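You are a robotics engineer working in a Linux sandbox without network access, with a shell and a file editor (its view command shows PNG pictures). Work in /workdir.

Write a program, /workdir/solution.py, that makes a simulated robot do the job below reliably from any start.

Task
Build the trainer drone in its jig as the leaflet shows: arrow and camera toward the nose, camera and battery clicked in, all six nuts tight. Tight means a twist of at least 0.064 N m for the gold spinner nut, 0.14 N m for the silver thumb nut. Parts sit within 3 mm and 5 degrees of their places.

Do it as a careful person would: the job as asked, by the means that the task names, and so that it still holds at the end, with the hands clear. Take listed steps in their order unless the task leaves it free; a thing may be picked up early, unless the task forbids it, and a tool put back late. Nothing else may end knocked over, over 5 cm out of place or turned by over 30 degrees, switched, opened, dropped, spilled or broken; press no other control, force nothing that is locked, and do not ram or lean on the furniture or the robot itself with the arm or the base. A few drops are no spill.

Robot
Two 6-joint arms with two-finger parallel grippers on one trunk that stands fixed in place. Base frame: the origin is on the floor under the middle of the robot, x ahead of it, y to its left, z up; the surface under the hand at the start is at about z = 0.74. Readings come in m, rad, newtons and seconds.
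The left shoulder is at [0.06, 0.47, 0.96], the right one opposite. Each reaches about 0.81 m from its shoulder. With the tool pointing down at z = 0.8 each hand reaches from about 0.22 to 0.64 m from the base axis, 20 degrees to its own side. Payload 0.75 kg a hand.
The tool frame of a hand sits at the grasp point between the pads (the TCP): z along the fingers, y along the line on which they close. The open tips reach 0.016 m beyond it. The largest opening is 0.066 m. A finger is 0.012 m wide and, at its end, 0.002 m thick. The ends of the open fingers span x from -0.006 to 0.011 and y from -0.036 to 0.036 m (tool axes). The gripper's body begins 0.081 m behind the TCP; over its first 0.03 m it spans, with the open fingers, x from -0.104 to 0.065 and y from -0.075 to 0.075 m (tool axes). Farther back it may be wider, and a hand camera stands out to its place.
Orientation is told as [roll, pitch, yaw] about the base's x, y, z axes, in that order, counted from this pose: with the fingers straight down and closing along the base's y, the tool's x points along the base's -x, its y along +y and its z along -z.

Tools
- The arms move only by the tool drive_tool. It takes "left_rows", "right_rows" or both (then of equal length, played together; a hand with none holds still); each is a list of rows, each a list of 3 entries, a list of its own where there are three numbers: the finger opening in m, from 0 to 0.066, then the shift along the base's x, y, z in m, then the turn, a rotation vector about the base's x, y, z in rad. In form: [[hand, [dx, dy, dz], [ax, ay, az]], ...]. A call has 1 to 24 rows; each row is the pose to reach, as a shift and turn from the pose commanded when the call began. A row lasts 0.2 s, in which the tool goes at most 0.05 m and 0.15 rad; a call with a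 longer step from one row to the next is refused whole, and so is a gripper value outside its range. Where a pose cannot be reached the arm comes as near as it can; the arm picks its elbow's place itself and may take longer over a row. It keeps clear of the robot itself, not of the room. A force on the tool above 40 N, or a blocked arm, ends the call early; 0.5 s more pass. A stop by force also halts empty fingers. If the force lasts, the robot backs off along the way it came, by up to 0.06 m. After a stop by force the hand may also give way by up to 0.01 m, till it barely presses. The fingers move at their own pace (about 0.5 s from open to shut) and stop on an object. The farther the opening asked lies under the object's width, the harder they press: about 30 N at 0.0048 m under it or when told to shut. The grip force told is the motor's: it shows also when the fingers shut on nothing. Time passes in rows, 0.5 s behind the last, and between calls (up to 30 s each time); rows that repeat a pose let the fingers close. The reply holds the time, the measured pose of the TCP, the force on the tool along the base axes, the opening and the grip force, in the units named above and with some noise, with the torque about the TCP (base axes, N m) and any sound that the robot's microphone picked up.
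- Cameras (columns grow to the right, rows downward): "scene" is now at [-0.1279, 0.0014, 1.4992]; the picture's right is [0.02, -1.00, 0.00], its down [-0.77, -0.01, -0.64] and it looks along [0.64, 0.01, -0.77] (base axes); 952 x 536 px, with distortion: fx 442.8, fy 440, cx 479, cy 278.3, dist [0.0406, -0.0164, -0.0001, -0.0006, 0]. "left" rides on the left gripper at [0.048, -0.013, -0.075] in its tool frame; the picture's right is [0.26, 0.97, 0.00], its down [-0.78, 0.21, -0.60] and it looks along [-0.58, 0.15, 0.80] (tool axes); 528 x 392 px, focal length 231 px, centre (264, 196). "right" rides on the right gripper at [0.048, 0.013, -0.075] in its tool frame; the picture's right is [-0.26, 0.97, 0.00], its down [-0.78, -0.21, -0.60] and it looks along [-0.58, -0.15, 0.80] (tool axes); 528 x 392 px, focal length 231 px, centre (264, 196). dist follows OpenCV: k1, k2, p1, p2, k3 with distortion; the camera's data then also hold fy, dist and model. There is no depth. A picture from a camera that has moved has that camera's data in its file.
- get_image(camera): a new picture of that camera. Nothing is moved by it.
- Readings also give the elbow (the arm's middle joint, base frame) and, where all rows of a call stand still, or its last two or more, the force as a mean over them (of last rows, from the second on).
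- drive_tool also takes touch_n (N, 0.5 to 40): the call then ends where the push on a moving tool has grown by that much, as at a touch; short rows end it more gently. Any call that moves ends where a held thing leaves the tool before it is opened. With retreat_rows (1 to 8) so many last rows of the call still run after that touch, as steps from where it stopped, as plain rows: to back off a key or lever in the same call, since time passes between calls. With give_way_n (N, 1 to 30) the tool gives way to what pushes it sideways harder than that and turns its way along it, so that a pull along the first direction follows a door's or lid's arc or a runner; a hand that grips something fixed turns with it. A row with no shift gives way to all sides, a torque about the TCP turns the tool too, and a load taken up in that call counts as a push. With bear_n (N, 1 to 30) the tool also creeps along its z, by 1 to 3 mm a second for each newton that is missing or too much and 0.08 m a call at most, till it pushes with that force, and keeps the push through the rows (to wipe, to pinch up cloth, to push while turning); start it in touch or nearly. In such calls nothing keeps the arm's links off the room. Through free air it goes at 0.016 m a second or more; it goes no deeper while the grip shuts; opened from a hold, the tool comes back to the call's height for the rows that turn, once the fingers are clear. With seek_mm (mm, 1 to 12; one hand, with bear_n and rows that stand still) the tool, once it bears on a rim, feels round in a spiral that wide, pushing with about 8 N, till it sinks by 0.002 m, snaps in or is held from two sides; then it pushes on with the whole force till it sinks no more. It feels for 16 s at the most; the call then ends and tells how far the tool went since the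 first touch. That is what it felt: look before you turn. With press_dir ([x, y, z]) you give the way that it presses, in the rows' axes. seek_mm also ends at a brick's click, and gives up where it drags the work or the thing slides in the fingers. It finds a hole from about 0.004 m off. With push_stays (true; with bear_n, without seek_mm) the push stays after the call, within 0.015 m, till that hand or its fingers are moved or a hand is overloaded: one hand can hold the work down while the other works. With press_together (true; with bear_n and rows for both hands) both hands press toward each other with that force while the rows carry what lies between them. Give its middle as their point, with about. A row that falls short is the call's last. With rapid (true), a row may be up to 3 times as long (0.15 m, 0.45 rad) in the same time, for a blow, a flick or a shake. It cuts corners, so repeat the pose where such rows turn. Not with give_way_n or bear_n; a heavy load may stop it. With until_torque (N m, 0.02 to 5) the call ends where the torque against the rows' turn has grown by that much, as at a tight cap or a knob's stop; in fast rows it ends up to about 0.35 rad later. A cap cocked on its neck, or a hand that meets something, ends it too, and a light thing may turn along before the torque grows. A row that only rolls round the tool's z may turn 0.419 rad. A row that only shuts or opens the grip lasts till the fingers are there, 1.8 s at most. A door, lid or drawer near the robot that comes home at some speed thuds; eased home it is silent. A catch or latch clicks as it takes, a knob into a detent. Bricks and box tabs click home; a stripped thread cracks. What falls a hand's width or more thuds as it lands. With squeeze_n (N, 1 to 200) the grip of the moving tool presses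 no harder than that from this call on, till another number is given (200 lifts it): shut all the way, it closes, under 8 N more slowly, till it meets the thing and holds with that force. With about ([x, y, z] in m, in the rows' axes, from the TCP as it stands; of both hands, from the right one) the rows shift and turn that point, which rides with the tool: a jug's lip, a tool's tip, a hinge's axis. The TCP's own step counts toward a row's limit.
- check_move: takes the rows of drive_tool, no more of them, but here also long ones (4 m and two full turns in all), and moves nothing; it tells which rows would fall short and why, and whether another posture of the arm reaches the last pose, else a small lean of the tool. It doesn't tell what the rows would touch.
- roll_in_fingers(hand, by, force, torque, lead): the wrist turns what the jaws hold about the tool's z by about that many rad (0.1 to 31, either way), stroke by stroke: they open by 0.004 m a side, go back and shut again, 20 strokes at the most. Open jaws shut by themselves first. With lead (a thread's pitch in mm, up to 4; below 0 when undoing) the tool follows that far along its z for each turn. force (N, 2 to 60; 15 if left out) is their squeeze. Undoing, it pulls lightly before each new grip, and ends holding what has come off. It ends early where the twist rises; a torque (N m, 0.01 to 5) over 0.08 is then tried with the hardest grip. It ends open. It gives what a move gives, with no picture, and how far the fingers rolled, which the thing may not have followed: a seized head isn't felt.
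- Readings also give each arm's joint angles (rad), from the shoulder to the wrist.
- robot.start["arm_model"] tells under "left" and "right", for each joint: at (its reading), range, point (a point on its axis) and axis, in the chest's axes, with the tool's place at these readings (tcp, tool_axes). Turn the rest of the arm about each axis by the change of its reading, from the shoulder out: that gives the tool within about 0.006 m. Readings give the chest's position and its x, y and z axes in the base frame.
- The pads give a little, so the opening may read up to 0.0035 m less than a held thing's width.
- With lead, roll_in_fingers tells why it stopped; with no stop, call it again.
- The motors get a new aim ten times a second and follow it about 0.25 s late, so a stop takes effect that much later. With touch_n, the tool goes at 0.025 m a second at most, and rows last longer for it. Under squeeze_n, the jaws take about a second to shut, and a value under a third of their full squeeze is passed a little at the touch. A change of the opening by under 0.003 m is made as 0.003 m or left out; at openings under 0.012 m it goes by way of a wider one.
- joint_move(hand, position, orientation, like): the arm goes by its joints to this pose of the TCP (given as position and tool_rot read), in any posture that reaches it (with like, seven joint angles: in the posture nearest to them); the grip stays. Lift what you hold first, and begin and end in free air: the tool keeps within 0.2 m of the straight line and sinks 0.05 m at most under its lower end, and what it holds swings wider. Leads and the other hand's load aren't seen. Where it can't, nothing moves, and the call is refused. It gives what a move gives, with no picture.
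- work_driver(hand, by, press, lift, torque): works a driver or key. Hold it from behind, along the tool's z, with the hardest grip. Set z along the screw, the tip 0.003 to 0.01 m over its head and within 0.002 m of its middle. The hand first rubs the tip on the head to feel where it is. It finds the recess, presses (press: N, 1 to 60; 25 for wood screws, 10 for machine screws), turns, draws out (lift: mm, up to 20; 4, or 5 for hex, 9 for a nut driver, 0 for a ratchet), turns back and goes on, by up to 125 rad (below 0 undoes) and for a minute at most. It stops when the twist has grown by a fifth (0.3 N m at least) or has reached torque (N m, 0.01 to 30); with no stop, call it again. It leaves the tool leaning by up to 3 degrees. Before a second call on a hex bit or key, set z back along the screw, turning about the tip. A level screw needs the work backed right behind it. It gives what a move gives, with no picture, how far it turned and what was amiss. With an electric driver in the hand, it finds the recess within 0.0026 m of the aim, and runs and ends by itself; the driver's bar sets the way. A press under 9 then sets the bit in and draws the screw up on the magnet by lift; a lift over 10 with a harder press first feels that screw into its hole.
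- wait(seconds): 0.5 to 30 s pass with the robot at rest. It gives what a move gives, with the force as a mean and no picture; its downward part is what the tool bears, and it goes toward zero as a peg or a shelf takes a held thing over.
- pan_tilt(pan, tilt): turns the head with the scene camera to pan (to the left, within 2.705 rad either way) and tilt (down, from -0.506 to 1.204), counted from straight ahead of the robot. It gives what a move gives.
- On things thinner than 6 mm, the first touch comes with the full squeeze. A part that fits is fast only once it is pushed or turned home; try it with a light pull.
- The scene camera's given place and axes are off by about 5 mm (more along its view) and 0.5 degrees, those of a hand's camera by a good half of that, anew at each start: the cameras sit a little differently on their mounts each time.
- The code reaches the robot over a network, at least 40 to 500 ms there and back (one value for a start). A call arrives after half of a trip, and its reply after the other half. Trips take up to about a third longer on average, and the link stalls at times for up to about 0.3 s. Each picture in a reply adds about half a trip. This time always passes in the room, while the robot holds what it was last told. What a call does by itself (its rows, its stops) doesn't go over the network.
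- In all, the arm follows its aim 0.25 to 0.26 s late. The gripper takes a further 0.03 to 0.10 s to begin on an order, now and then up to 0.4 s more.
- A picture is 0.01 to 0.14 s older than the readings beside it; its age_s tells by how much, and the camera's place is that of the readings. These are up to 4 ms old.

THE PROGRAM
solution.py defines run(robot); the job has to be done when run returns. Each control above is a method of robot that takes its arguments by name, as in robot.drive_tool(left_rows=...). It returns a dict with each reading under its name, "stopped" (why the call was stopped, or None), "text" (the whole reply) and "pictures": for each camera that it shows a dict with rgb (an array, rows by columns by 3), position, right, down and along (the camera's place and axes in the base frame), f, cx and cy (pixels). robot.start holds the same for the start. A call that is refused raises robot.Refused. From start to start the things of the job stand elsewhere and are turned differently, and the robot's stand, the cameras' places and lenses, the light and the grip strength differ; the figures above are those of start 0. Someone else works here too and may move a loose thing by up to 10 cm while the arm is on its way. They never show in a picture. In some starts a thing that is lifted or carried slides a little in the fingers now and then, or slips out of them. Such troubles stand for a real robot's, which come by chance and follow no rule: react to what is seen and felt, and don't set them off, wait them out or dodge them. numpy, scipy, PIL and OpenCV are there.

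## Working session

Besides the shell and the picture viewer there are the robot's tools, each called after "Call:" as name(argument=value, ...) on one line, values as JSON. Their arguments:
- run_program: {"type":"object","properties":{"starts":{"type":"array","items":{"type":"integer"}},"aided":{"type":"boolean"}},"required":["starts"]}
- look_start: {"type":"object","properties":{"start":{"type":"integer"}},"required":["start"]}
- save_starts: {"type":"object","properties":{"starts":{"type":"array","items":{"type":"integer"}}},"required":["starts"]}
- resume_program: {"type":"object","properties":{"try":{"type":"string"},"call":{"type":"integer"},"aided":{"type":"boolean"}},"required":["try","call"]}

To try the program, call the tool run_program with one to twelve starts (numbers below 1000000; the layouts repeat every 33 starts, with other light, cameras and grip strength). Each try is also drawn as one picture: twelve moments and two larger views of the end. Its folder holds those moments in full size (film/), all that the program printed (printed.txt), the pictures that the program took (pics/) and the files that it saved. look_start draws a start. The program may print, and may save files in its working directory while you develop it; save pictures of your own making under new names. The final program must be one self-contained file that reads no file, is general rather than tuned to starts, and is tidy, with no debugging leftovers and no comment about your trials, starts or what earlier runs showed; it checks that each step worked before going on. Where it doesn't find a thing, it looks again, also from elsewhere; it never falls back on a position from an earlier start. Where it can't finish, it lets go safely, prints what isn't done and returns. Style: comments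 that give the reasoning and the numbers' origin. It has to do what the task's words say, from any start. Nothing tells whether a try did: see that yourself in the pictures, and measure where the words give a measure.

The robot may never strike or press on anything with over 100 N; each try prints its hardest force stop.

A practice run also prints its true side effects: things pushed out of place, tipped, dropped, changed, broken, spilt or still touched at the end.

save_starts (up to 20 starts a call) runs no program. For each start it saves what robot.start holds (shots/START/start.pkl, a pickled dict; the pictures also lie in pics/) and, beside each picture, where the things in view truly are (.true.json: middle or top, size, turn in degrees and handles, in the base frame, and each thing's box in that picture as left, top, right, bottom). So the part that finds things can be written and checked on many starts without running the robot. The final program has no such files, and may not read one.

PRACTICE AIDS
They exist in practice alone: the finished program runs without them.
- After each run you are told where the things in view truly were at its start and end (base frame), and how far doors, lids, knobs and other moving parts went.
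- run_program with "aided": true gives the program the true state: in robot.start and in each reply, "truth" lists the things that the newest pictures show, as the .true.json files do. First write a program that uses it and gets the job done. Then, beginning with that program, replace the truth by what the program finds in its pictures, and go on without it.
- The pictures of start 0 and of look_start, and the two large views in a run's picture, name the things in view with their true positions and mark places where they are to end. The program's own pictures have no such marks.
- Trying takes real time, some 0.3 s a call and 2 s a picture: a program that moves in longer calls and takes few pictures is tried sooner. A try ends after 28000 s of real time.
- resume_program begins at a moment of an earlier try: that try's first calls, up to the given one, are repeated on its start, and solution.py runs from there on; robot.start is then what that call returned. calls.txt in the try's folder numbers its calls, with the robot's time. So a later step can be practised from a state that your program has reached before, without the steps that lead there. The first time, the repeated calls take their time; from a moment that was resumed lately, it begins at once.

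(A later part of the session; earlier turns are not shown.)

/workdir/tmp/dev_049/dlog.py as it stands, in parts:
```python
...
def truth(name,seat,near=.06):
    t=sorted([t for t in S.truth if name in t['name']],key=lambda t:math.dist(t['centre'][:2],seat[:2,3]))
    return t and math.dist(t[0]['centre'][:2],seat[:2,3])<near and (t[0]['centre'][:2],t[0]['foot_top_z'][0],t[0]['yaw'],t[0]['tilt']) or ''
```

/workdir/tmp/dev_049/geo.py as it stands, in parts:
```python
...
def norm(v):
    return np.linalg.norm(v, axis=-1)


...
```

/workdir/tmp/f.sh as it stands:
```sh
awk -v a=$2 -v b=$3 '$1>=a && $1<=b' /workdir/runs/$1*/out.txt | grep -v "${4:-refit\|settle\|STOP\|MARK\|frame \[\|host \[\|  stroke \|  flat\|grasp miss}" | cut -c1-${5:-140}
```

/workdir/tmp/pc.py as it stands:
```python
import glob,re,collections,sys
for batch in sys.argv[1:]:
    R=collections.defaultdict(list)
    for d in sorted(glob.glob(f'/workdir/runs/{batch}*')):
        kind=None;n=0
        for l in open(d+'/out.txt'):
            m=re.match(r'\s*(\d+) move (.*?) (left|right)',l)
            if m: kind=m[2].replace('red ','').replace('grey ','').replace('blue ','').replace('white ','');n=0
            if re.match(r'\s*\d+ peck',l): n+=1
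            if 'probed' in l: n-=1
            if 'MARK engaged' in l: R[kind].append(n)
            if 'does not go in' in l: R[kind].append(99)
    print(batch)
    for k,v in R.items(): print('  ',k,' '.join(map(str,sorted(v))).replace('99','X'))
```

```bash
cd /workdir; for x in "138 760 915" "141 790 913"; do set -- $x; echo == $1; awk -v a=$2 -v b=$3 '$1>=a&&$1<=b' runs/049_start$1/out.txt | grep "   stroke 28\|TROUBLE" | sed 's/the right hand was stopped: stopped in//; s/(right.*//' | awk '{if($2=="TROUBLE")printf "%s X | ",$1; else {n=NF; z=$0; sub(/.*\] \[/,"",z); sub(/\].*/,"",z); split(z,q," "); printf "%s z%s w%s t%s | ",$1,q[3],$(n-5),$n}}'; echo; done; python tmp/nv.py 049_start138 4 0.8 811-811 856-856
```

```text
== 138
760 z-0.9 w17.80 t0.41 | 762 z-0.3 w17.80 t0.02 | 764 z0.4 w18.50 t0.06 | 766 z0. w17.80 t0.20 | 768 z-0.5 w17.80 t-0.05 | 770 z-0. w18.50 t0.16 | 784 z-0.4 w17.50 t0.02 | 790 z0.3 w17.50 t0.28 | 794 z-0.1 w17.50 t0.09 | 796 z-1.1 w17.50 t0.26 | 798 z-0.8 w17.50 t0.27 | 800 z-0.7 w17.80 t0.16 | 802 X | 812 X | 827 X | 837 X | 847 X | 857 z1.4 w18.50 t-0.07 | 859 z-0.4 w18.20 t-0.01 | 861 z-0.3 w17.80 t-0.03 | 863 X | 873 z1.4 w18.50 t0.23 | 875 X | 885 z0.8 w18.50 t0.38 | 891 z5.4 w0.00 t-0.05 | 891 X | 901 X | 
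== 141
791 z0.4 w17.90 t0.31 | 793 z0.8 w17.60 t0.28 | 798 z-0.7 w17.60 t-0.19 | 800 z-0.2 w17.40 t0.15 | 802 z0.2 w18.20 t0.07 | 804 z-0.6 w18.20 t0.07 | 806 z1.6 w17.60 t-0.15 | 808 z-0.3 w17.90 t-0.16 | 810 z-1. w18.20 t-0.03 | 812 X | 825 X | 839 X | 864 z0. w17.40 t0.05 | 866 X | 880 z1. w17.90 t-0.09 | 882 X | 896 X | 
4
```

View /workdir/tmp/m.png

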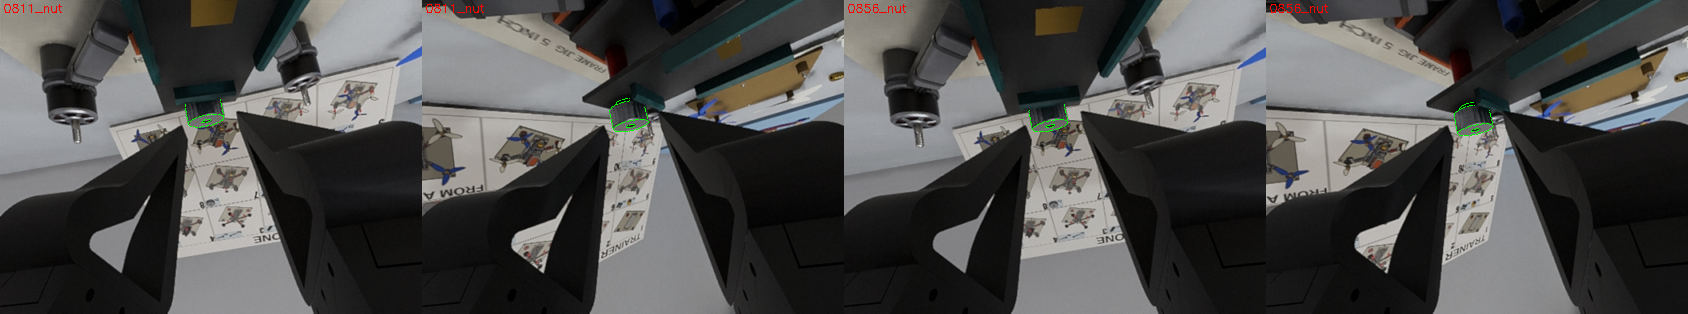

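```bash
cd /workdir/tmp; cat > t104.py <<'E'
import glob,re,sys,numpy as np
R={}
for b in sys.argv[1:]:
  for d in sorted(glob.glob(f'/workdir/runs/{b}_*')):
    T={}
    for l in open(d+'/truth.txt'):
        c=int(l.split()[0]);T[c]=[(m[0],float(m[1]),float(m[2]),float(m[3])) for m in re.findall(r'(thumb|spinner) nut \[(\S+), (\S+), \S+\] z\[.*?\] y(\S+) t',l)]
    pos=None
    for l in open(d+'/out.txt'):
        m=re.match(r'\s*(\d+) nut .*\(\[(\S+), (\S+)\]',l)
        if m: pos=float(m[2]),float(m[3])
        m=re.match(r'\s*\d+ stroke \w+ (\S+) .* pad (\S+)',l)
        if m: pos=None;pad=float(m[2])
        m=re.match(r'\s*(\d+)   stroke (28|19) .* (\S+)$',l)
        if m and pos:
            c=int(m[1]);y=[[t[3] for t in T.get(k,[]) if abs(t[1]-pos[0])+abs(t[2]-pos[1])<.01] for k in(c-1,c+1)]
            if y[0] and y[1]:
                dy=-((y[1][0]-y[0][0]+180)%360-180);R.setdefault((m[2],'hi' if pad>11.9 else 'lo','still' if dy<4 else 'part' if dy<24 else 'moves'),[]).append(float(m[3]))
for k in sorted(R): v=np.array(R[k]);print(k,len(v),np.percentile(v,[1,10,50,90,99,100]).round(2),'>.2',(v>.2).mean().round(3),'>.14',(v>.14).mean().round(2))
E
python t104.py 041 042 049
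```

```text
('28', 'hi', 'moves') 102 [-0.04  0.02  0.19  0.33  0.42  0.48] >.2 0.461 >.14 0.64
('28', 'hi', 'part') 50 [-0.23 -0.08  0.15  0.33  0.4   0.41] >.2 0.38 >.14 0.54
('28', 'hi', 'still') 512 [-0.25 -0.15  0.04  0.28  0.48  0.53] >.2 0.209 >.14 0.33
('28', 'lo', 'moves') 516 [-0.09 -0.04  0.07  0.25  0.41  0.5 ] >.2 0.161 >.14 0.28
('28', 'lo', 'part') 59 [-0.15 -0.09  0.1   0.36  0.56  0.65] >.2 0.288 >.14 0.37
('28', 'lo', 'still') 1224 [-0.16 -0.07  0.11  0.3   0.47  0.58] >.2 0.266 >.14 0.42
```

```bash
cd /workdir/tmp; cat > t105.py <<'E'
import glob,re,sys,numpy as np
# twist against the angle still to go before the nut's last position of that tightening
R={}
for b in sys.argv[1:]:
  for d in sorted(glob.glob(f'/workdir/runs/{b}_*')):
    T={}
    for l in open(d+'/truth.txt'):
        c=int(l.split()[0]);T[c]=[(m[0],float(m[1]),float(m[2]),float(m[3])) for m in re.findall(r'(thumb) nut \[(\S+), (\S+), \S+\] z\[.*?\] y(\S+) t',l)]
    pos=None;seq=[]
    for l in open(d+'/out.txt'):
        m=re.match(r'\s*(\d+) nut .*\(\[(\S+), (\S+)\]',l)
        if m: pos=float(m[2]),float(m[3])
        m=re.match(r'\s*\d+ stroke \w+ (\S+) .* pad (\S+)',l)
        if m: pos=None;pad=float(m[2])
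        m=re.match(r'\s*(\d+)   stroke (28) .* (\S+)$',l)
        if m and pos:
            c=int(m[1]);y=[[t[3] for t in T.get(k,[]) if abs(t[1]-pos[0])+abs(t[2]-pos[1])<.01] for k in(c-1,c+1)]
            if y[0] and y[1]: seq.append((-((y[1][0]-y[0][0]+180)%360-180),float(m[3]),pad))
        if ' TIGHT ' in l and seq:
            a=np.array(seq);togo=a[::-1,0].cumsum()[::-1]-a[:,0];seq=[]
            for t,(dy,tw,p) in zip(togo,a): R.setdefault(('hi' if p>11.9 else 'lo',int(np.digitize(t,[5,30,60,90,120,160,200,260,360]))),[]).append(tw)
            k=np.flatnonzero((a[:,1]>.2).cumsum()==4);print(f'{togo[k[0]]:.0f}({len(a)-k[0]})' if len(k) else '-',end=' ')
print()
for k in sorted(R): v=np.array(R[k]);print(k[0],[0,5,30,60,90,120,160,200,260,360][k[1]],len(v),np.percentile(v,[10,50,90,100]).round(2),'>.2',(v>.2).mean().round(2))
E
python t105.py 041 042 049
```

```text
9(14) 3(5) - 3(5) 0(13) - - 62(27) - - 0(1) - 1(4) 13(43) - - -1(19) - 23(17) 1(4) - 0(3) - - 14(24) 6(11) 0(1) - 14(22) - 1(4) 31(65) - 249(16) 45(25) 0(2) 16(32) 85(30) - 21(32) 7(18) - 17(24) 14(14) - 22(16) 23(24) - 20(40) 3(6) - 42(15) 18(12) - 6(16) 14(35) - 49(24) 14(34) 0(2) 90(14) - - 23(21) 0(1) 579(33) - 50(31) 0(3) - 0(20) 5(78) - 16(34) 43(60) - 34(14) 147(14) - 12(12) 4(6) - 12(13) - - 14(17) 6(9) - 
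hi 0 206 [-0.11  0.14  0.34  0.53] >.2 0.34
hi 5 199 [-0.16  0.02  0.25  0.4 ] >.2 0.17
hi 30 104 [-0.1   0.06  0.32  0.48] >.2 0.21
hi 60 64 [-0.14  0.    0.29  0.39] >.2 0.19
hi 90 23 [-0.12  0.14  0.28  0.35] >.2 0.35
hi 120 18 [0.02 0.15 0.34 0.41] >.2 0.28
hi 160 13 [0.11 0.22 0.3  0.42] >.2 0.62
hi 200 11 [0.02 0.15 0.28 0.3 ] >.2 0.36
hi 260 11 [0.05 0.11 0.24 0.29] >.2 0.36
hi 360 15 [0.09 0.18 0.38 0.41] >.2 0.4
lo 0 684 [-0.07  0.11  0.29  0.54] >.2 0.26
lo 5 568 [-0.07  0.12  0.31  0.65] >.2 0.3
lo 30 71 [-0.04  0.13  0.32  0.52] >.2 0.38
lo 60 30 [0.12 0.2  0.41 0.47] >.2 0.43
lo 90 28 [0.02 0.12 0.33 0.5 ] >.2 0.18
lo 120 30 [0.01 0.1  0.25 0.38] >.2 0.13
lo 160 31 [-0.03  0.07  0.23  0.34] >.2 0.13
lo 200 40 [-0.03  0.06  0.21  0.3 ] >.2 0.1
lo 260 65 [-0.05  0.03  0.14  0.29] >.2 0.05
lo 360 252 [-0.04  0.04  0.17  0.3 ] >.2 0.05
```

```bash
cd /workdir; bash tmp/f.sh 049_start133 440 725 'frame \|refit\|in view\|flat\|settle\|slid\|MARK\|grasp\|closed\|set down' 125 | awk '/ peck /{n++; if(n>7&&n%6)next} /move/{n=0} {print}' | head -62; for c in 470 490 600 720; do grep "^$c " runs/049_start133/truth.txt | tr ';' '\n' | grep 'plate' | tr '\n' ';'; echo; done
```

```text
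 444 in hand [-1.2 -0.1 -1.4 | -1.5 -2.5 -0.1] 0.57 42.80
 446 in hand [0.0 0.0 -0.1 | -0.3 0.0 -0.1] 0.70 42.80
 455 inspect battery plate [-2.4 -0.1 -0.1 | -0.4 -0.1 -0.1] 0.73 foot -0.36 tilt 0.46 at [ 0.382 -0.111  0.745]
 455 move battery plate left 0.79 True [452.3 103.2 802.3 | 0.1 0.1 -179.7] hold [0.  0.  6.5] lean 35.93
 463 in hand [0.1 0.0 -0.1 | -0.0 0.1 0.2] 0.75 42.80
 465 in hand [-0.0 0.0 -0.1 | -0.1 0.2 0.2] 0.74 42.80
 465 host [-0.4 -0.0 -0.0 | -0.0 0.0 -0.1] 0.76 79.08
 467 in hand [-0.0 0.0 -0.1 | -0.1 0.1 0.2] 0.73 42.80
 467 host [-0.4 -0.1 -0.0 | -0.0 0.0 -0.1] 0.76 84.77
 468 peck [0. 0.] [0. 0. 0.] [ 2.8 -2.8 15.6  2.8 -2.3 13.9] inf
 469 peck [0. 0.] [0. 0. 0.] [ 1.6 -0.9 15.3  1.6 -1.1 14.2] inf
 470 peck [-0.5   0.25] [-0.5  0.2  0. ] [ 2.2 -1.3 15.6  2.2 -1.4 13.8] inf
 471 peck [0.25 1.  ] [0.2 1.  0. ] [ 2.6 -1.3 15.3  2.6 -1.4 13.8] inf
 472 in hand [0.0 0.0 -0.1 | -0.0 -0.5 0.2] 0.74 42.80
 472 host [-0.1 -0.1 -0.0 | 0.0 0.0 -0.1] 0.78 118.93
 472 seen 3 [ 2.2 -1.3 15.   2.2 -1.4 14.7]
 473 peck [-0.75 -0.75] [-0.8 -0.8  0. ] [ 1.4 -4.2 15.9  1.4 -3.7 14.2] inf
 474 peck [-1.   0.5] [-1.   0.5  0. ] [ 1.6 -3.  16.   1.6 -2.5 14.5] inf
 475 peck [0.5  1.25] [0.5 1.2 0. ] [ 2.7 -1.2 15.9  2.7 -1.  14.4] inf
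 477 in hand [0.1 0.0 -0.1 | -0.0 -1.0 0.2] 0.74 42.80
 477 host [0.0 -0.1 -0.0 | -0.0 0.0 -0.1] 0.78 86.95
 477 seen 7 [ 0.3 -1.6 15.6  0.3 -1.3 15.1]
 481 peck [-0.5   1.75] [-0.5  1.8  0. ] [ 1.6 -2.1 15.9  1.6 -1.7 14.5] inf
 482 in hand [0.1 0.0 -0.1 | -0.0 -1.6 0.2] 0.75 42.80
 482 host [0.1 -0.2 -0.0 | -0.0 -0.0 -0.0] 0.69 133.50
 482 seen 11 [ 1.5 -2.  15.2  1.5 -1.6 14.8]
 487 in hand [0.2 0.0 -0.2 | 0.0 -1.7 0.3] 0.74 42.80
 487 host [0.1 -0.0 -0.0 | -0.0 -0.0 -0.1] 0.75 130.35
 487 seen 15 [ 1.1  0.1 15.4  1.1  0.7 14.7]
 489 peck [-1.25  2.25] [-1.2  2.3  0. ] [ 0.9 -0.9 15.9  1.  -0.6 14.6] inf
 492 in hand [0.2 0.0 -0.2 | -0.1 -2.3 0.3] 0.75 42.80
 492 host [0.1 -0.1 -0.0 | -0.0 -0.0 -0.1] 0.72 99.31
 492 seen 19 [ 0.5 -4.1 15.1  0.5 -3.8 14.8]
 496 peck [-0.75  3.  ] [-0.8  3.   0. ] [ 1.   0.7 15.5  1.   1.1 14.4] inf
 497 in hand [0.3 0.0 -0.3 | -0.1 -2.5 0.3] 0.74 42.80
 497 host [0.2 -0.0 -0.0 | -0.0 -0.0 -0.1] 0.74 132.27
 497 seen 23 [ 0.8  0.5 15.3  0.8  1.  14.6]
 497 TROUBLE the battery plate does not go in 
 501 in hand [0.3 0.0 -0.3 | -0.0 -2.8 0.4] 0.75 42.80
 509 inspect battery plate [-3.0 1.0 0.1 | -0.6 -0.1 -0.1] 0.74 foot -0.20 tilt 0.63 at [ 0.382 -0.112  0.745]
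 509 move battery plate left 0.91 True [452.3 103.2 802.3 | 0.1 0.1 -179.7] hold [13.   0.   6.5] lean 35.91
 517 in hand [0.4 -0.1 0.4 | 0.6 0.1 -0.6] 0.75 42.80
 519 in hand [0.4 -0.1 0.5 | 0.6 0.1 -0.6] 0.74 42.80
 519 host [-0.1 -0.0 -0.0 | -0.0 0.0 -0.0] 0.77 79.26
 521 in hand [0.4 -0.0 0.5 | 0.7 0.2 -0.6] 0.75 42.80
 521 host [0.1 -0.0 -0.0 | -0.0 -0.0 -0.1] 0.77 130.21
 522 peck [0. 0.] [0. 0. 0.] [ 2.8 -3.1 15.9  2.8 -2.2 14.2] inf
 523 peck [0. 0.] [0. 0. 0.] [ 2.4 -2.2 15.5  2.4 -2.  14.3] inf
 524 peck [-0.25  0.25] [-0.2  0.2  0. ] [ 2.2 -2.3 15.4  2.2 -1.9 14.3] inf
 525 peck [-0.75 -0.5 ] [-0.8 -0.5  0. ] [ 1.6 -2.6 16.   1.6 -2.4 14.3] inf
 526 in hand [0.4 -0.0 0.5 | 0.6 -0.6 -0.5] 0.75 42.80
 526 host [0.1 -0.0 -0.0 | -0.0 -0.0 -0.1] 0.72 138.45
 526 seen 3 [ 1.4 -2.4 15.3  1.4 -2.1 14.9]
 527 peck [0.5  0.75] [0.5 0.8 0. ] [ 4.1 -1.7 16.   4.1 -1.4 14.6] inf
 528 peck [-0.75  0.75] [-0.8  0.8  0. ] [ 2.6 -1.9 15.9  2.6 -1.5 14.1] inf
 529 peck [0.75 1.  ] [0.8 1.  0. ] [ 3.5 -1.4 15.5  3.5 -1.  14.3] inf
 531 in hand [0.4 -0.0 0.5 | 0.6 -1.2 -0.5] 0.75 42.80
 531 host [0.1 -0.1 -0.0 | 0.0 -0.0 -0.1] 0.72 138.89
 531 seen 7 [ 2.3 -2.2 15.   2.3 -2.1 14.9]
 535 peck [-1.25  1.25] [-1.2  1.2  0. ] [ 1.7 -1.1 16.   1.7 -1.3 14.2] inf
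 536 in hand [0.5 -0.0 0.5 | 0.6 -2.0 -0.3] 0.74 42.80
 536 host [0.2 -0.0 -0.0 | 0.0 -0.0 -0.1] 0.72 142.78
470 bottom plate [0.443, 0.099, 0.791] z[0.764, 0.818] y-90.0 t0; clamp plate [0.455, 0.099, 0.787] z[0.772, 0.803] y-90.0 t0; battery plate [0.458, 0.096, 0.823] z[0.818, 0.828] y-90.0 t1;
490 bottom plate [0.444, 0.099, 0.791] z[0.764, 0.818] y-90.0 t0; clamp plate [0.455, 0.099, 0.787] z[0.772, 0.803] y-90.0 t0; battery plate [0.46, 0.096, 0.823] z[0.818, 0.828] y-90.0 t1;
600 bottom plate [0.444, 0.099, 0.791] z[0.764, 0.818] y-90.0 t0; clamp plate [0.455, 0.099, 0.787] z[0.772, 0.803] y-90.0 t0; battery plate [0.457, 0.094, 0.823] z[0.818, 0.828] y-90.0 t0;
720 bottom plate [0.444, 0.1, 0.791] z[0.764, 0.818] y-90.0 t0; clamp plate [0.456, 0.099, 0.787] z[0.772, 0.803] y-90.0 t0; battery plate [0.456, 0.099, 0.808] z[0.803, 0.813] y-90.0 t0;
```

```bash
cd /workdir; python tmp/pc.py 041 042 049 | cut -c1-200; cat > tmp/t106.py <<'E'
import glob,re,sys,numpy as np
# for each non-nut insertion: successful peck's aim against where the part then is (both in the hand's belief), along/across the arm
for b in sys.argv[1:]:
  R={}
  for d in sorted(glob.glob(f'/workdir/runs/{b}_*')):
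    P=[]
    for l in open(d+'/out.txt'):
        m=re.match(r'\s*(\d+) move (.*?) (left|right) \S+ \S+ \[(\S+) (\S+)',l)
        if m: kind=m[2];P=[];u=np.array([float(m[4])-60,float(m[5])-(470 if m[3]=='left' else -470)]);u/=np.linalg.norm(u);M=np.array([u,[-u[1],u[0]]])
        if ' peck ' in l:
            v=[np.array(x.split(),float) for x in re.findall(r'\[(.*?)\]',l)];P.append((M@v[0],M@v[1][:2],M@v[2].reshape(-1,3).mean(0)[:2]))
        if 'engaged' in l and P:
            k=kind.split()[-1] if 'arm' in kind or 'prop' in kind else kind
            P=P[1:] if 'nut' in kind else P
            if P: R.setdefault(k,[]).append((len(P),*P[-1][0],*P[-1][2],*(np.mean([p[2]-p[0] for p in P[:-1]],0) if len(P)>1 else (np.nan,np.nan)),*np.mean([p[1]-p[0] for p in P],0)))
  for k,v in R.items():
    v=np.array(v);f=lambda x:f'{np.nanmean(x):5.1f}±{np.nanstd(x):.1f}'
    print(b,f'{k:14s}',len(v),'aim ok',f(v[:,1]),f(v[:,2]),'hole',f(v[:,3]),f(v[:,4]),'blocked end-aim',f(v[:,5]),f(v[:,6]),'start-aim',f(v[:,7]),f(v[:,8]))
E
python tmp/t106.py 042 049 2>/dev/null
```

```text
041
   bottom plate 1 1 1 1 1 1 1 1 1 2 2 5
   motor arm 1 1 1 1 1 1 1 1 1 1 1 1 1 1 1 1 1 1 1 1 1 1 1 1 2 2 2 2 2 2 2 3 3 4 4 4 4 5 5 5 5 5 5 6 6 8
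   clamp plate 1 1 1 1 1 1 1 2 3 3 9
   camera 1 1 1 1 1 2 3 4 4 7 13 X
   autopilot board 1 1 1 1 1 1 1 1 2 7 X
   battery plate 1 1 1 1 1 1 1 2 3 3
   thumb nut 1 1 1 1 1 1 2 2 2 2 3 3 3 3 3 3 5 6 6 X
   battery 1 1 1 1 1 1 1 2 4
   propeller 1 1 1 1 1 1 1 1 1 1 1 1 1 1 1 1 1 1 1 1 1 2 2 2 2 2 3 3 3 4 4 5 5 5 6 7
   spinner nut 1 1 1 1 1 1 1 1 2 2 2 2 3 3 5 5 6 8 19 20 X X X
042
   bottom plate 1 1 1 1 1 1 1 1 1 2 2 6
   motor arm 1 1 1 1 1 1 1 1 1 1 1 1 1 1 1 1 1 1 1 1 1 2 2 2 2 2 2 2 2 2 2 2 2 3 3 3 3 3 3 4 5 6 6 7 11 12 13 21 23 X X X X
   clamp plate 1 1 1 1 1 1 1 1 5 5 6 15
   camera 1 1 1 2 2 4 6 12 15 18 22 24 X X X X X
   autopilot board 1 1 1 1 1 1 1 2 3 6 6 7
   battery plate 1 1 1 1 1 2 2 2 2 6 9 12 X X
   thumb nut 1 1 1 1 1 1 1 1 1 1 1 1 1 2 2 2 2 2 2 3 4 23 X X X X X X X
   battery 1 1 1 1 1 1 1 2 4
   propeller 1 1 1 1 1 1 1 1 1 1 1 1 1 1 1 1 1 1 1 1 1 1 2 2 2 2 2 2 2 2 3 3 6 7 16 18 X
   spinner nut 1 1 1 1 1 1 1 1 1 1 1 1 1 1 1 1 1 2 2 2 2 2 2 2 2 2 2 3 3 3 3 4 10 10 X
049
   bottom plate 1 1 1 1 1 1 1 2 2 3 4 4
   motor arm 1 1 1 1 1 1 1 1 1 1 1 1 1 1 1 1 1 1 1 1 1 1 1 1 1 1 1 1 1 1 1 2 2 2 2 2 2 2 3 3 4 4 4 5 9 9 9 12
   clamp plate 1 1 1 1 1 1 1 1 1 1 4 4 7
   autopilot board 1 1 1 1 1 1 1 1 1 1 2 11
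   battery plate 1 1 1 1 1 2 2 3 3 3 6 23 X X X X
   thumb nut 1 1 1 1 1 1 1 1 1 2 2 2 2 2 2 2 2 3 3 4 5 8 8 20 X
   propeller 1 1 1 1 1 1 1 1 1 1 1 1 1 1 1 1 1 1 1 2 2 2 2 2 2 2 2 2 2 2 3 4 4 4 5 5 6 6 7 11 12
   spinner nut 1 1 1 1 1 1 1 1 1 1 2 2 2 2 2 2 2 2 2 3 3 3 4 6 6 7 8 9 11 11 13 20 21 X X X
042 bottom plate   12 aim ok  -0.0±0.1  -0.1±0.4 hole   0.5±0.8  -0.1±0.6 blocked end-aim   1.9±0.8   0.7±0.8 start-aim  -0.8±0.9  -0.3±0.5
042 arm            49 aim ok  -0.2±0.5  -0.2±0.5 hole   0.6±0.9  -0.3±0.7 blocked end-aim   2.3±0.8  -0.2±0.5 start-aim  -0.9±0.7   0.1±0.5
042 clamp plate    12 aim ok  -0.3±0.6  -0.0±0.4 hole   0.0±0.4   0.0±0.6 blocked end-aim   1.9±0.3   0.2±0.3 start-aim  -0.6±0.5  -0.0±0.4
042 camera         12 aim ok  -0.7±1.0   0.2±1.0 hole   0.2±1.0   0.1±0.9 blocked end-aim   2.0±1.0   0.0±0.3 start-aim  -0.6±0.6  -0.1±0.4
042 autopilot board 12 aim ok  -0.1±0.2   0.1±0.2 hole   0.0±0.8   0.1±0.4 blocked end-aim   3.2±0.3  -0.0±0.6 start-aim  -0.2±0.6  -0.1±0.4
042 battery plate  12 aim ok  -0.2±0.3  -0.2±0.3 hole  -0.1±0.8  -0.2±0.6 blocked end-aim   2.7±0.9   0.5±0.5 start-aim  -0.6±0.5  -0.0±0.5
042 thumb nut      22 aim ok  -0.1±0.5   0.0±0.2 hole   0.4±0.9   0.0±0.9 blocked end-aim   3.1±1.1   0.4±1.0 start-aim  -0.4±0.6   0.3±0.7
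042 battery        9 aim ok   0.0±0.1   0.1±0.3 hole   0.6±1.2  -0.6±0.9 blocked end-aim   1.7±0.6  -1.0±1.0 start-aim  -1.4±0.6   0.1±0.9
042 propeller      36 aim ok  -0.1±0.2  -0.1±0.4 hole   0.3±0.8   0.1±0.7 blocked end-aim   2.6±0.9   0.0±0.6 start-aim  -0.6±0.6   0.1±0.5
042 spinner nut    34 aim ok  -0.1±0.3   0.1±0.3 hole   0.5±0.7   0.3±0.7 blocked end-aim   1.9±0.7  -0.2±0.5 start-aim  -0.0±0.9   0.0±0.7
049 bottom plate   12 aim ok  -0.2±0.4   0.0±0.4 hole   0.4±0.7  -0.1±0.7 blocked end-aim   1.4±0.5  -0.0±0.7 start-aim   0.0±0.0   0.0±0.0
049 arm            48 aim ok  -0.2±0.5  -0.1±0.3 hole   0.5±1.1   0.1±0.9 blocked end-aim   2.3±0.8   0.2±0.7 start-aim   0.0±0.0   0.0±0.0
049 clamp plate    13 aim ok  -0.1±0.3   0.2±0.4 hole  -0.3±1.0   0.2±1.1 blocked end-aim   2.2±1.2   0.7±0.7 start-aim   0.0±0.0   0.0±0.0
049 autopilot board 12 aim ok   0.0±0.1   0.1±0.5 hole  -0.2±0.9  -0.3±0.8 blocked end-aim   2.5±0.6  -0.4±1.1 start-aim   0.0±0.0   0.0±0.0
049 battery plate  12 aim ok  -0.5±0.8  -0.1±0.6 hole  -0.5±1.2  -0.0±0.7 blocked end-aim   2.5±0.9   0.1±0.8 start-aim   0.0±0.0   0.0±0.0
049 thumb nut      24 aim ok  -0.2±0.5   0.0±0.2 hole   0.6±0.9   0.2±0.9 blocked end-aim   3.3±0.8   0.0±0.8 start-aim  -0.5±0.9   0.1±0.7
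049 propeller      41 aim ok  -0.3±0.5  -0.0±0.4 hole   0.1±0.9   0.1±1.1 blocked end-aim   2.5±1.1  -0.1±0.8 start-aim   0.0±0.0   0.0±0.0
049 spinner nut    33 aim ok  -0.4±0.5   0.0±0.7 hole   0.3±0.7   0.0±1.1 blocked end-aim   1.7±0.6  -0.2±0.5 start-aim  -0.1±0.7  -0.1±0.4
```

```bash
cd /workdir; bash tmp/f.sh 049_start137 1070 1240 'frame \|refit\|in view\|flat\|settle\|slid\|MARK\|grasp\|closed\|set down' 125 | awk '/ peck /{s=$0; gsub(/ +/," ",s); sub(/ peck/,"",s); printf "%s; ", s; next} /in hand/{printf "ih %s %s %s %s; ",$4,$5,$6,$(NF-1); next} / hub /{printf "hub %s %s %s; ",$3,$4,$(NF-1); next} {print}' | cut -c1-420; python tmp/nv.py 049_start137 4 220 1085-1100
```

```text
ih [-1.7 -0.2 0.1 0.43; ih [-1.9 -0.1 0.2 0.51; 1079 inspect spinner nut [-4.4 -2.1 0.3 | -3.4 0.0 -4.0] 0.67 foot -2.04 tilt 3.41 at [0.392 0.176 0.745]
1079 move spinner nut left 1.88 True [541.2 88.0 803.0 | -0.1 0.1 91.0] hold [0.  0.  6.5] lean 48.12
ih [-0.1 -0.2 0.2 0.28; ih [-0.0 -0.1 -0.2 0.44; hub [-1.0 -0.0 0.66; ih [0.3 -0.0 -0.6 0.41; hub [-0.5 0.0 0.65; 1095 [2.611 3.29 ] [3.1 3.8 7.9] [4. 4. 1.] inf; ih [0.3 0.1 -0.3 0.40; hub [-0.2 0.0 0.69; 1096 probed [5.3 4.3 0.1]
1098 [0. 0.] [-1.7 0.8 3.7] [ 1.5 -0.1 3.4] 5.71; 1100 [ 0. -0.25] [-1.9 -1.5 8.9] [ 2.2 -0.8 3.3] 5.64; 1102 [0. 0.] [-1.2 -0.2 7.5] [3.4 0.7 3.3] 5.64; 1104 [0. 0.] [0.6 1.3 5. ] [2.7 0. 3.6] 5.89; ih [0.2 0.1 0.2 0.38; hub [-1.1 0.2 0.63; 1105 seen 3 [1.6 0.1 4.5]
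1107 [-0.25 -0.25] [-1.6 -0.5 6.2] [ 1.8 -0.6 4.4] 5.71; 1109 [-0.25 0.25] [0. 1.5 6.9] [2.3 0.2 4.4] 5.75; 1111 [-0.25 0. ] [0.8 0.9 6.6] [ 1.4 -0.6 4.3] 5.64; 1113 [-0.25 -0.25] [ 0.9 1.9 11.4] [ 2.4 -1.3 4.4] 5.72; ih [0.2 0.1 -0.1 0.37; hub [-0.8 0.3 0.66; 1114 seen 7 [ 2.2 -1.   4.1]
1116 [-0.25 -0.25] [ 0.7 -0.4 4.2] [ 2.6 -2.6 4.2] 5.79; 1118 [-0.5 0. ] [-0.4 -2.7 13.7] [ 1.7 -0.2 4. ] 5.58; 1120 [-0.5 0.25] [-0.2 2.7 4.3] [ 2.4 -1.2 4.3] 5.90; 1122 [-0.5 0.25] [-0.5 1.4 4.7] [ 1.4 -0.2 4.2] 5.78; ih [0.3 -0.0 -0.2 0.39; hub [-1.0 1.1 0.64; 1123 seen 11 [ 1.1 -0.1  4.5]
1125 [-0.5 -0.25] [0.1 2. 9.9] [ 1.7 -1.2 4.6] 5.85; 1127 [-0.5 -0.25] [-1.9 -0.8 4.7] [-0.6 -2.3 3.4] 4.61; 1129 [-0.5 0. ] [0.1 2.6 7.4] [ 2.6 -0.9 4.5] 5.74; 1131 [-0.5 0. ] [0. 0.6 4.9] [ 1.3 -1.3 4.5] 5.72; ih [0.3 0.0 -0.4 0.43; hub [-0.3 1.6 0.60; 1132 seen 15 [ 0.5 -0.9  4.7]
1134 [-1. 0.25] [-1.2 -0.4 4.8] [-0.2 -2.3 4.2] 5.30; 1136 [-1.25 0.75] [-1.2 1.6 6.4] [ 1.3 -1.6 4.6] 5.63; 1138 [-1.5 0.75] [-0.1 -0.3 9.7] [-0.1 -0.7 4.6] 5.65; 1140 [-1.75 0.75] [-2.2 0.8 8.9] [ 0.1 -2.6 4.1] 5.13; ih [0.2 0.0 -0.4 0.41; hub [-0.4 1.9 0.60; 1141 seen 19 [ 0.4 -1.7  3.8]
1143 [-1.5 1.25] [-2.1 1.4 8.4] [-1.3 -1.4 3.5] 4.82; 1145 [2. 2.25] [0.9 2. 7.3] [ 4.5 -0.2 4.4] 5.75; 1147 [-3.25 -0.25] [-0.8 -3.7 13.5] [-2.2 -1.7 3.8] 5.13; 1149 [-3.5 0. ] [-4.4 2.7 4.6] [-2.5 0.1 4.5] 5.81; ih [0.2 0.1 -0.1 0.42; hub [-0.5 1.4 0.69; 1150 seen 23 [-2.  -0.   3.5]
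1150 TROUBLE the spinner nut does not go in 
ih [0.2 -0.0 -0.4 0.54; 1163 bear 12 [455.352  -1.073 854.227] [ 1.  0. 16.]
1164 bear 1 [454.724  -0.201 854.331] [-3.9  5.1  5.5]
1169 inspect spinner nut [1.6 0.2 -1.2 | 0.0 0.0 -60.1] 0.62 foot -1.16 tilt 0.00 at [0.332 0.17  0.749]
1169 move spinner nut left 0.74 True [541.2 88.0 803.0 | -0.2 0.1 46.0] hold [0.  0.  6.5] lean 18.00
ih [1.2 -0.2 1.2 0.56; ih [0.7 -0.1 1.2 0.38; hub [0.5 1.0 0.75; ih [0.2 0.0 -0.0 0.44; hub [0.7 1.3 0.73; 1186 [2.611 3.29 ] [2.3 2.8 6.9] [3.5 2.1 2. ] inf; ih [0.1 -0.0 -0.3 0.49; hub [0.5 1.4 0.73; 1187 probed [3.1 2.  2.2]
1189 [0. 0.] [-1.5 1.6 2.3] [ 0.9 -1.1 2. ] 2.16; 1191 [0. 0.] [-1.1 1.6 4.5] [ 0.8 -1.5 2.7] 2.85; 1193 [0.25 0.25] [-1.2 0.6 6.4] [ 1.1 -2. 2.2] 2.36; 1195 [0.5 0.5] [ 3.3 -0.2 11.2] [ 2.9 -2.1 2. ] 2.16; ih [-0.2 -0.0 0.1 0.46; hub [0.7 1.4 0.74; 1196 seen 3 [ 2.5 -1.9  1.6]
1198 [0.5 0.5] [ 0.7 -1. 9. ] [ 2.6 -0.9 2.2] 2.75; 1200 [0.5 0.5] [ 1.7 -0.1 9.8] [ 2.2 -2.4 1.9] 2.50; 1202 [0.5 0.75] [2.2 0.3 8.4] [ 2.2 -0.1 1.8] 2.36; 1204 [0.25 0.75] [-1.3 3. 1.8] [ 0.6 -0.2 3.1] 3.70; ih [-0.1 0.1 0.2 0.46; hub [0.8 1.6 0.73; 1205 seen 7 [ 0.9 -0.3  3.3]
1207 [-0.75 -0.5 ] [-0.7 -2.6 9.8] [ 0.9 -0.4 2.1] 2.56; 1209 [-0.75 -0.25] [ 0.5 -0.6 11.2] [ 1.4 -2.1 4.1] 4.51; 1211 [-1. -0.5] [-1.6 0.1 7.8] [ 0.5 -1.3 2.1] 2.56; 1213 [0.5 1. ] [0.1 1.5 5.3] [ 1.7 -1.4 5.2] 5.62; ih [-0.1 -0.0 0.1 0.52; hub [0.1 1.0 0.75; 1214 seen 11 [ 1.7 -1.1  4.8]
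1216 [-1.25 -0.75] [-2.7 0.2 7.7] [-0.2 -2.7 3.7] 4.50; 1218 [0.5 1. ] [ 1.1 -0.1 11.1] [ 1.9 -1.6 4. ] 4.84; 1220 [0.5 1.25] [0.8 2.7 8. ] [-0.4 0.1 1.5] 2.34; 1222 [1. 1.25] [1. 0.1 9.5] [ 2.9 -0.7 4.2] 5.02; ih [0.1 -0.0 -0.1 0.48; hub [0.5 1.6 0.73; 1223 seen 15 [ 2.9 -0.7  4.6]
1225 [-1.25 -1. ] [-0.6 -2.6 7.4] [-0.3 -3.1 2.1] 2.59; 1227 [-1.25 -0.75] [-0.2 -1. 7.1] [ 0. -3.1 3.4] 3.88; 1229 [1.25 1.5 ] [1.8 2.3 7.6] [ 2. -0.5 4.4] 4.86; 1231 [-1.5 -0.75] [-0.8 -3.2 9.3] [ 0.1 -1.6 2.1] 2.57; ih [-0.1 0.1 0.2 0.49; hub [0.7 1.4 0.74; 1232 seen 19 [ 0.1 -1.8  2.1]
1234 [-1.5 -0.75] [-2. -1.4 4.9] [-1.4 -2.2 0.7] 1.11; ih [-0.3 0.2 0.4 0.50; hub [0.3 1.8 0.74; 1235 seen 20 [-1.6 -2.2  0.3]
1235 down [-2.7 -0.4 0.4 | -0.3 0.7 -0.3]
1237 stroke left 104.00 lean -28.00  pad 8.50
1239    match 0.44 0.61
1239 nut 4.47 -> [-0.3  1.1  4.5] 
7
```

View /workdir/tmp/m.png

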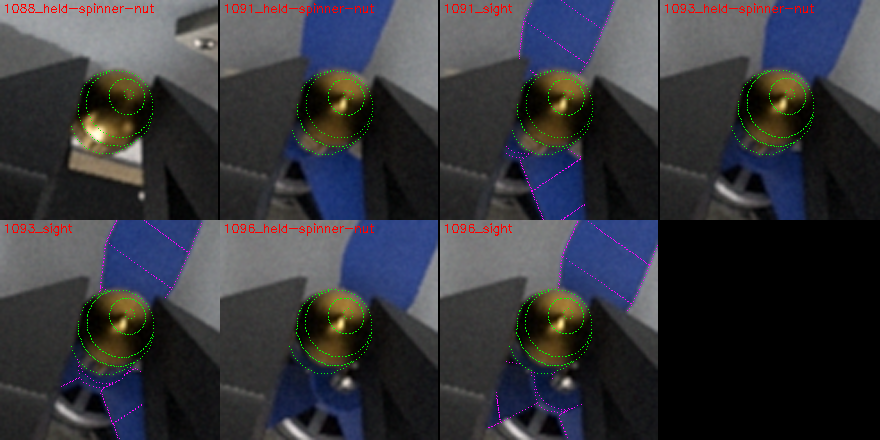

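```bash
cd /workdir; cat > tmp/t107.py <<'E'
import glob,re,sys,numpy as np
for b in sys.argv[1:]:
  for d in sorted(glob.glob(f'/workdir/runs/{b}_*')):
    R={}
    for l in open(d+'/out.txt'):
        m=re.match(r'\s*(\d+) move (.*?) (left|right) \S+ \S+ \[(\S+) (\S+)',l)
        if m: kind=m[2];key=(m[1]+kind[0]+m[3][0],round(np.hypot(float(m[4])-60,float(m[5])-(470 if m[3]=='left' else -470))),l.split('lean')[-1].strip()[:2])
        if ' peck ' in l and 'nut' in kind:
            v=[np.array(x.split(),float) for x in re.findall(r'\[(.*?)\]',l)];R.setdefault(key,[]).append((*(v[1][:2]-v[0]),v[1][2]-(10.5 if 'thumb' in kind else 8)))
    print(d[-3:],' | '.join(f'{k[0]} r{k[1]} L{k[2]} n{len(v)} xy{np.sqrt(np.var(np.array(v)[1:,:2],0).sum()):.1f} z{np.mean(np.array(v)[1:,2]):.1f}±{np.std(np.array(v)[1:,2]):.1f}' for k,v in R.items() if len(v)>4))
E
python tmp/t107.py 049; python tmp/rp.py 049_start137 left 1114-1121 2>&1 | cut -c1-200 | head -12; cat tmp/rp.py | head -20
```

```text
133 728tl r576 L11 n21 xy1.3 z-1.5±1.6 | 868tl r500 L12 n25 xy1.2 z-0.6±1.5 | 1934sl r413 L41 n25 xy1.0 z-0.1±1.9
134 
135 1212sl r655 L36 n5 xy1.5 z-1.1±2.8 | 1407sr r666 L42 n14 xy1.5 z-0.1±3.7 | 1803sl r661 L42 n9 xy1.2 z-1.4±3.0
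136 485tr r650 L23 n9 xy1.5 z-1.3±1.3
137 521tl r582 L17 n5 xy0.7 z-1.9±0.7 | 1079sl r614 L48 n25 xy1.9 z-0.8±2.8 | 1169sl r614 L18 n22 xy1.7 z-0.4±2.6
138 
139 430tr r590 L4. n6 xy1.5 z-2.6±1.5 | 1178sr r669 L48 n7 xy1.9 z-0.3±1.8
140 1692sl r527 L29 n7 xy0.9 z-0.4±1.9
141 1791sl r636 L36 n8 xy1.8 z-1.2±1.4
142 427tl r677 L36 n9 xy1.3 z-1.6±2.0 | 1080sl r651 L48 n25 xy1.5 z-0.6±3.2 | 1164sl r651 L48 n21 xy1.1 z-0.8±2.6 | 1654sl r517 L48 n12 xy1.1 z-0.7±2.2 | 1912sl r655 L42 n10 xy1.2 z-1.7±2.3
143 1399sl r725 L36 n12 xy1.8 z-0.7±3.3
144 
1115 drive_tool {} | [0.5363, 0.1013, 0.8198] [-1.9, 2.2, 1.4] 0.0123 []
1116 drive_tool {} | [0.5382, 0.0996, 0.8196] [2.0, -1.8, 6.2] 0.0123 []
1117 drive_tool {} | [0.5351, 0.0993, 0.8291] [1.0, -1.6, 4.0] 0.0123 []
1118 drive_tool {} | [0.5373, 0.102, 0.8194] [-4.4, 2.6, 8.7] 0.0123 []
1119 drive_tool {} | [0.5353, 0.1044, 0.8198] [7.2, -7.8, 2.7] 0.0123 []
1120 drive_tool {} | [0.5379, 0.1009, 0.8197] [-10.4, 10.9, 7.4] 0.0123 []
1121 drive_tool {} | [0.5351, 0.1031, 0.8203] [0.2, 0.5, 2.0] 0.0123 []
import sys,glob
run=glob.glob('runs/'+sys.argv[1]+'*')[0];side=sys.argv[2];a,b=map(int,sys.argv[3].split('-'))
keys=[side+'_'+k for k in (sys.argv[4].split(',') if len(sys.argv)>4 else('pos','wrist','width'))]
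for blk in open(run+'/replies.txt').read().split('--- ')[1:]:
    L=blk.split('\n');n=int(L[0].split()[0])
    if a<=n<=b: print(L[0][:60],'|',' '.join(l.split(': ',1)[1] for l in L if l.startswith(tuple(keys))),[l[:150] for l in L[1:] if not l.startswith(('left','right','clock','chest','head pan','stops so')) and l])
```

```bash
cd /workdir; bash tmp/f.sh 049_start134 2010 2108 'frame \|refit\|in view\|flat\|settle\|slid\|MARK\|grasp\|closed\|set down\|match\|STOP' 130 | head -40; grep -h -A22 "^--- 2029 " runs/049_start134/replies.txt | grep -v "^right\|^chest\|^head" | cut -c1-260
```

```text
2014 true up -3.57 
2014 stroke left 40.00 lean -44.00  pad 9.13
2019 nut 0.00 -> [ 3.1 -4.6  0.5] 
2023 nut 0.50 -> [ 2.3 -3.1  1.2] 
2023   again [ 0.308  0.754 -3.333]
2029 TROUBLE the left hand was stopped: stopped in row 4 (left hand): the force on the tool passed its limit at 40 N (the readings
2038 bear 12 [505.548 -97.891 854.549] [ 1.6  1.5 16.7]
2039 bear 1 [505.34  -97.978 854.75 ] [-2.6 -1.1  7.9]
2044 true up -3.74 
2044 stroke left 40.00 lean -44.00  pad 9.13
2049 nut 0.00 -> [ 2.5 -3.1  0.6] 
2053 nut 0.57 -> [ 1.8 -2.4  1.6] 
2055 TROUBLE the left hand was stopped: stopped in row 4 (left hand): the force on the tool passed its limit at 40 N (the readings
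2065 true up -3.41 
2065 stroke left 40.00 lean -44.00  pad 9.13
2070 nut 0.00 -> [ 1.4 -2.7  0.4] 
2074 nut 0.45 -> [ 0.7 -2.   1.8] 
2076 TROUBLE the left hand was stopped: stopped in row 4 (left hand): the force on the tool passed its limit at 40 N (the readings
2085 bear 12 [505.538 -96.975 854.551] [ 0.5  2.  16.9]
2086 bear 1 [505.23  -97.169 854.748] [-6.7 -5.1  9. ]
2093 true up 3.16 
2093 stroke right 60.00 lean 28.00  pad 8.50
2096 nut 0.00 -> [0.6 1.5 0. ] 
2100 nut 0.01 -> [ 1.   1.9 -0.2] 
2102   draw 5.00 [-1.867 -1.426 -0.03 ]
2103   draw 8.00 [-2.809 -1.978  0.074]
2104 TROUBLE the right hand was stopped: stopped in row 5 (right hand): the force on the tool passed its limit at 40 N (the readin
--- 2029 drive_tool {}
clock: 5904.1
left_position: [0.5851, -0.0119, 0.8196]
left_tool_rot: [-0.018, -0.773, -0.373]
left_wrist_force: [-2.2, 3.8, -0.3]
left_ft_torque: [0.19, 0.22, 0.13]
left_width: 0.0126
left_grip_force: 16.7
left_joint angles: [0.824, 1.1, 0.0, 0.744, -0.504, 0.635, 0.749]
left_elbow: [0.2601, 0.254, 1.0429]
left joints allow a turn about the tool's z of: [3.665, -2.269]
stops so far: 1, the hardest at 40 N
```

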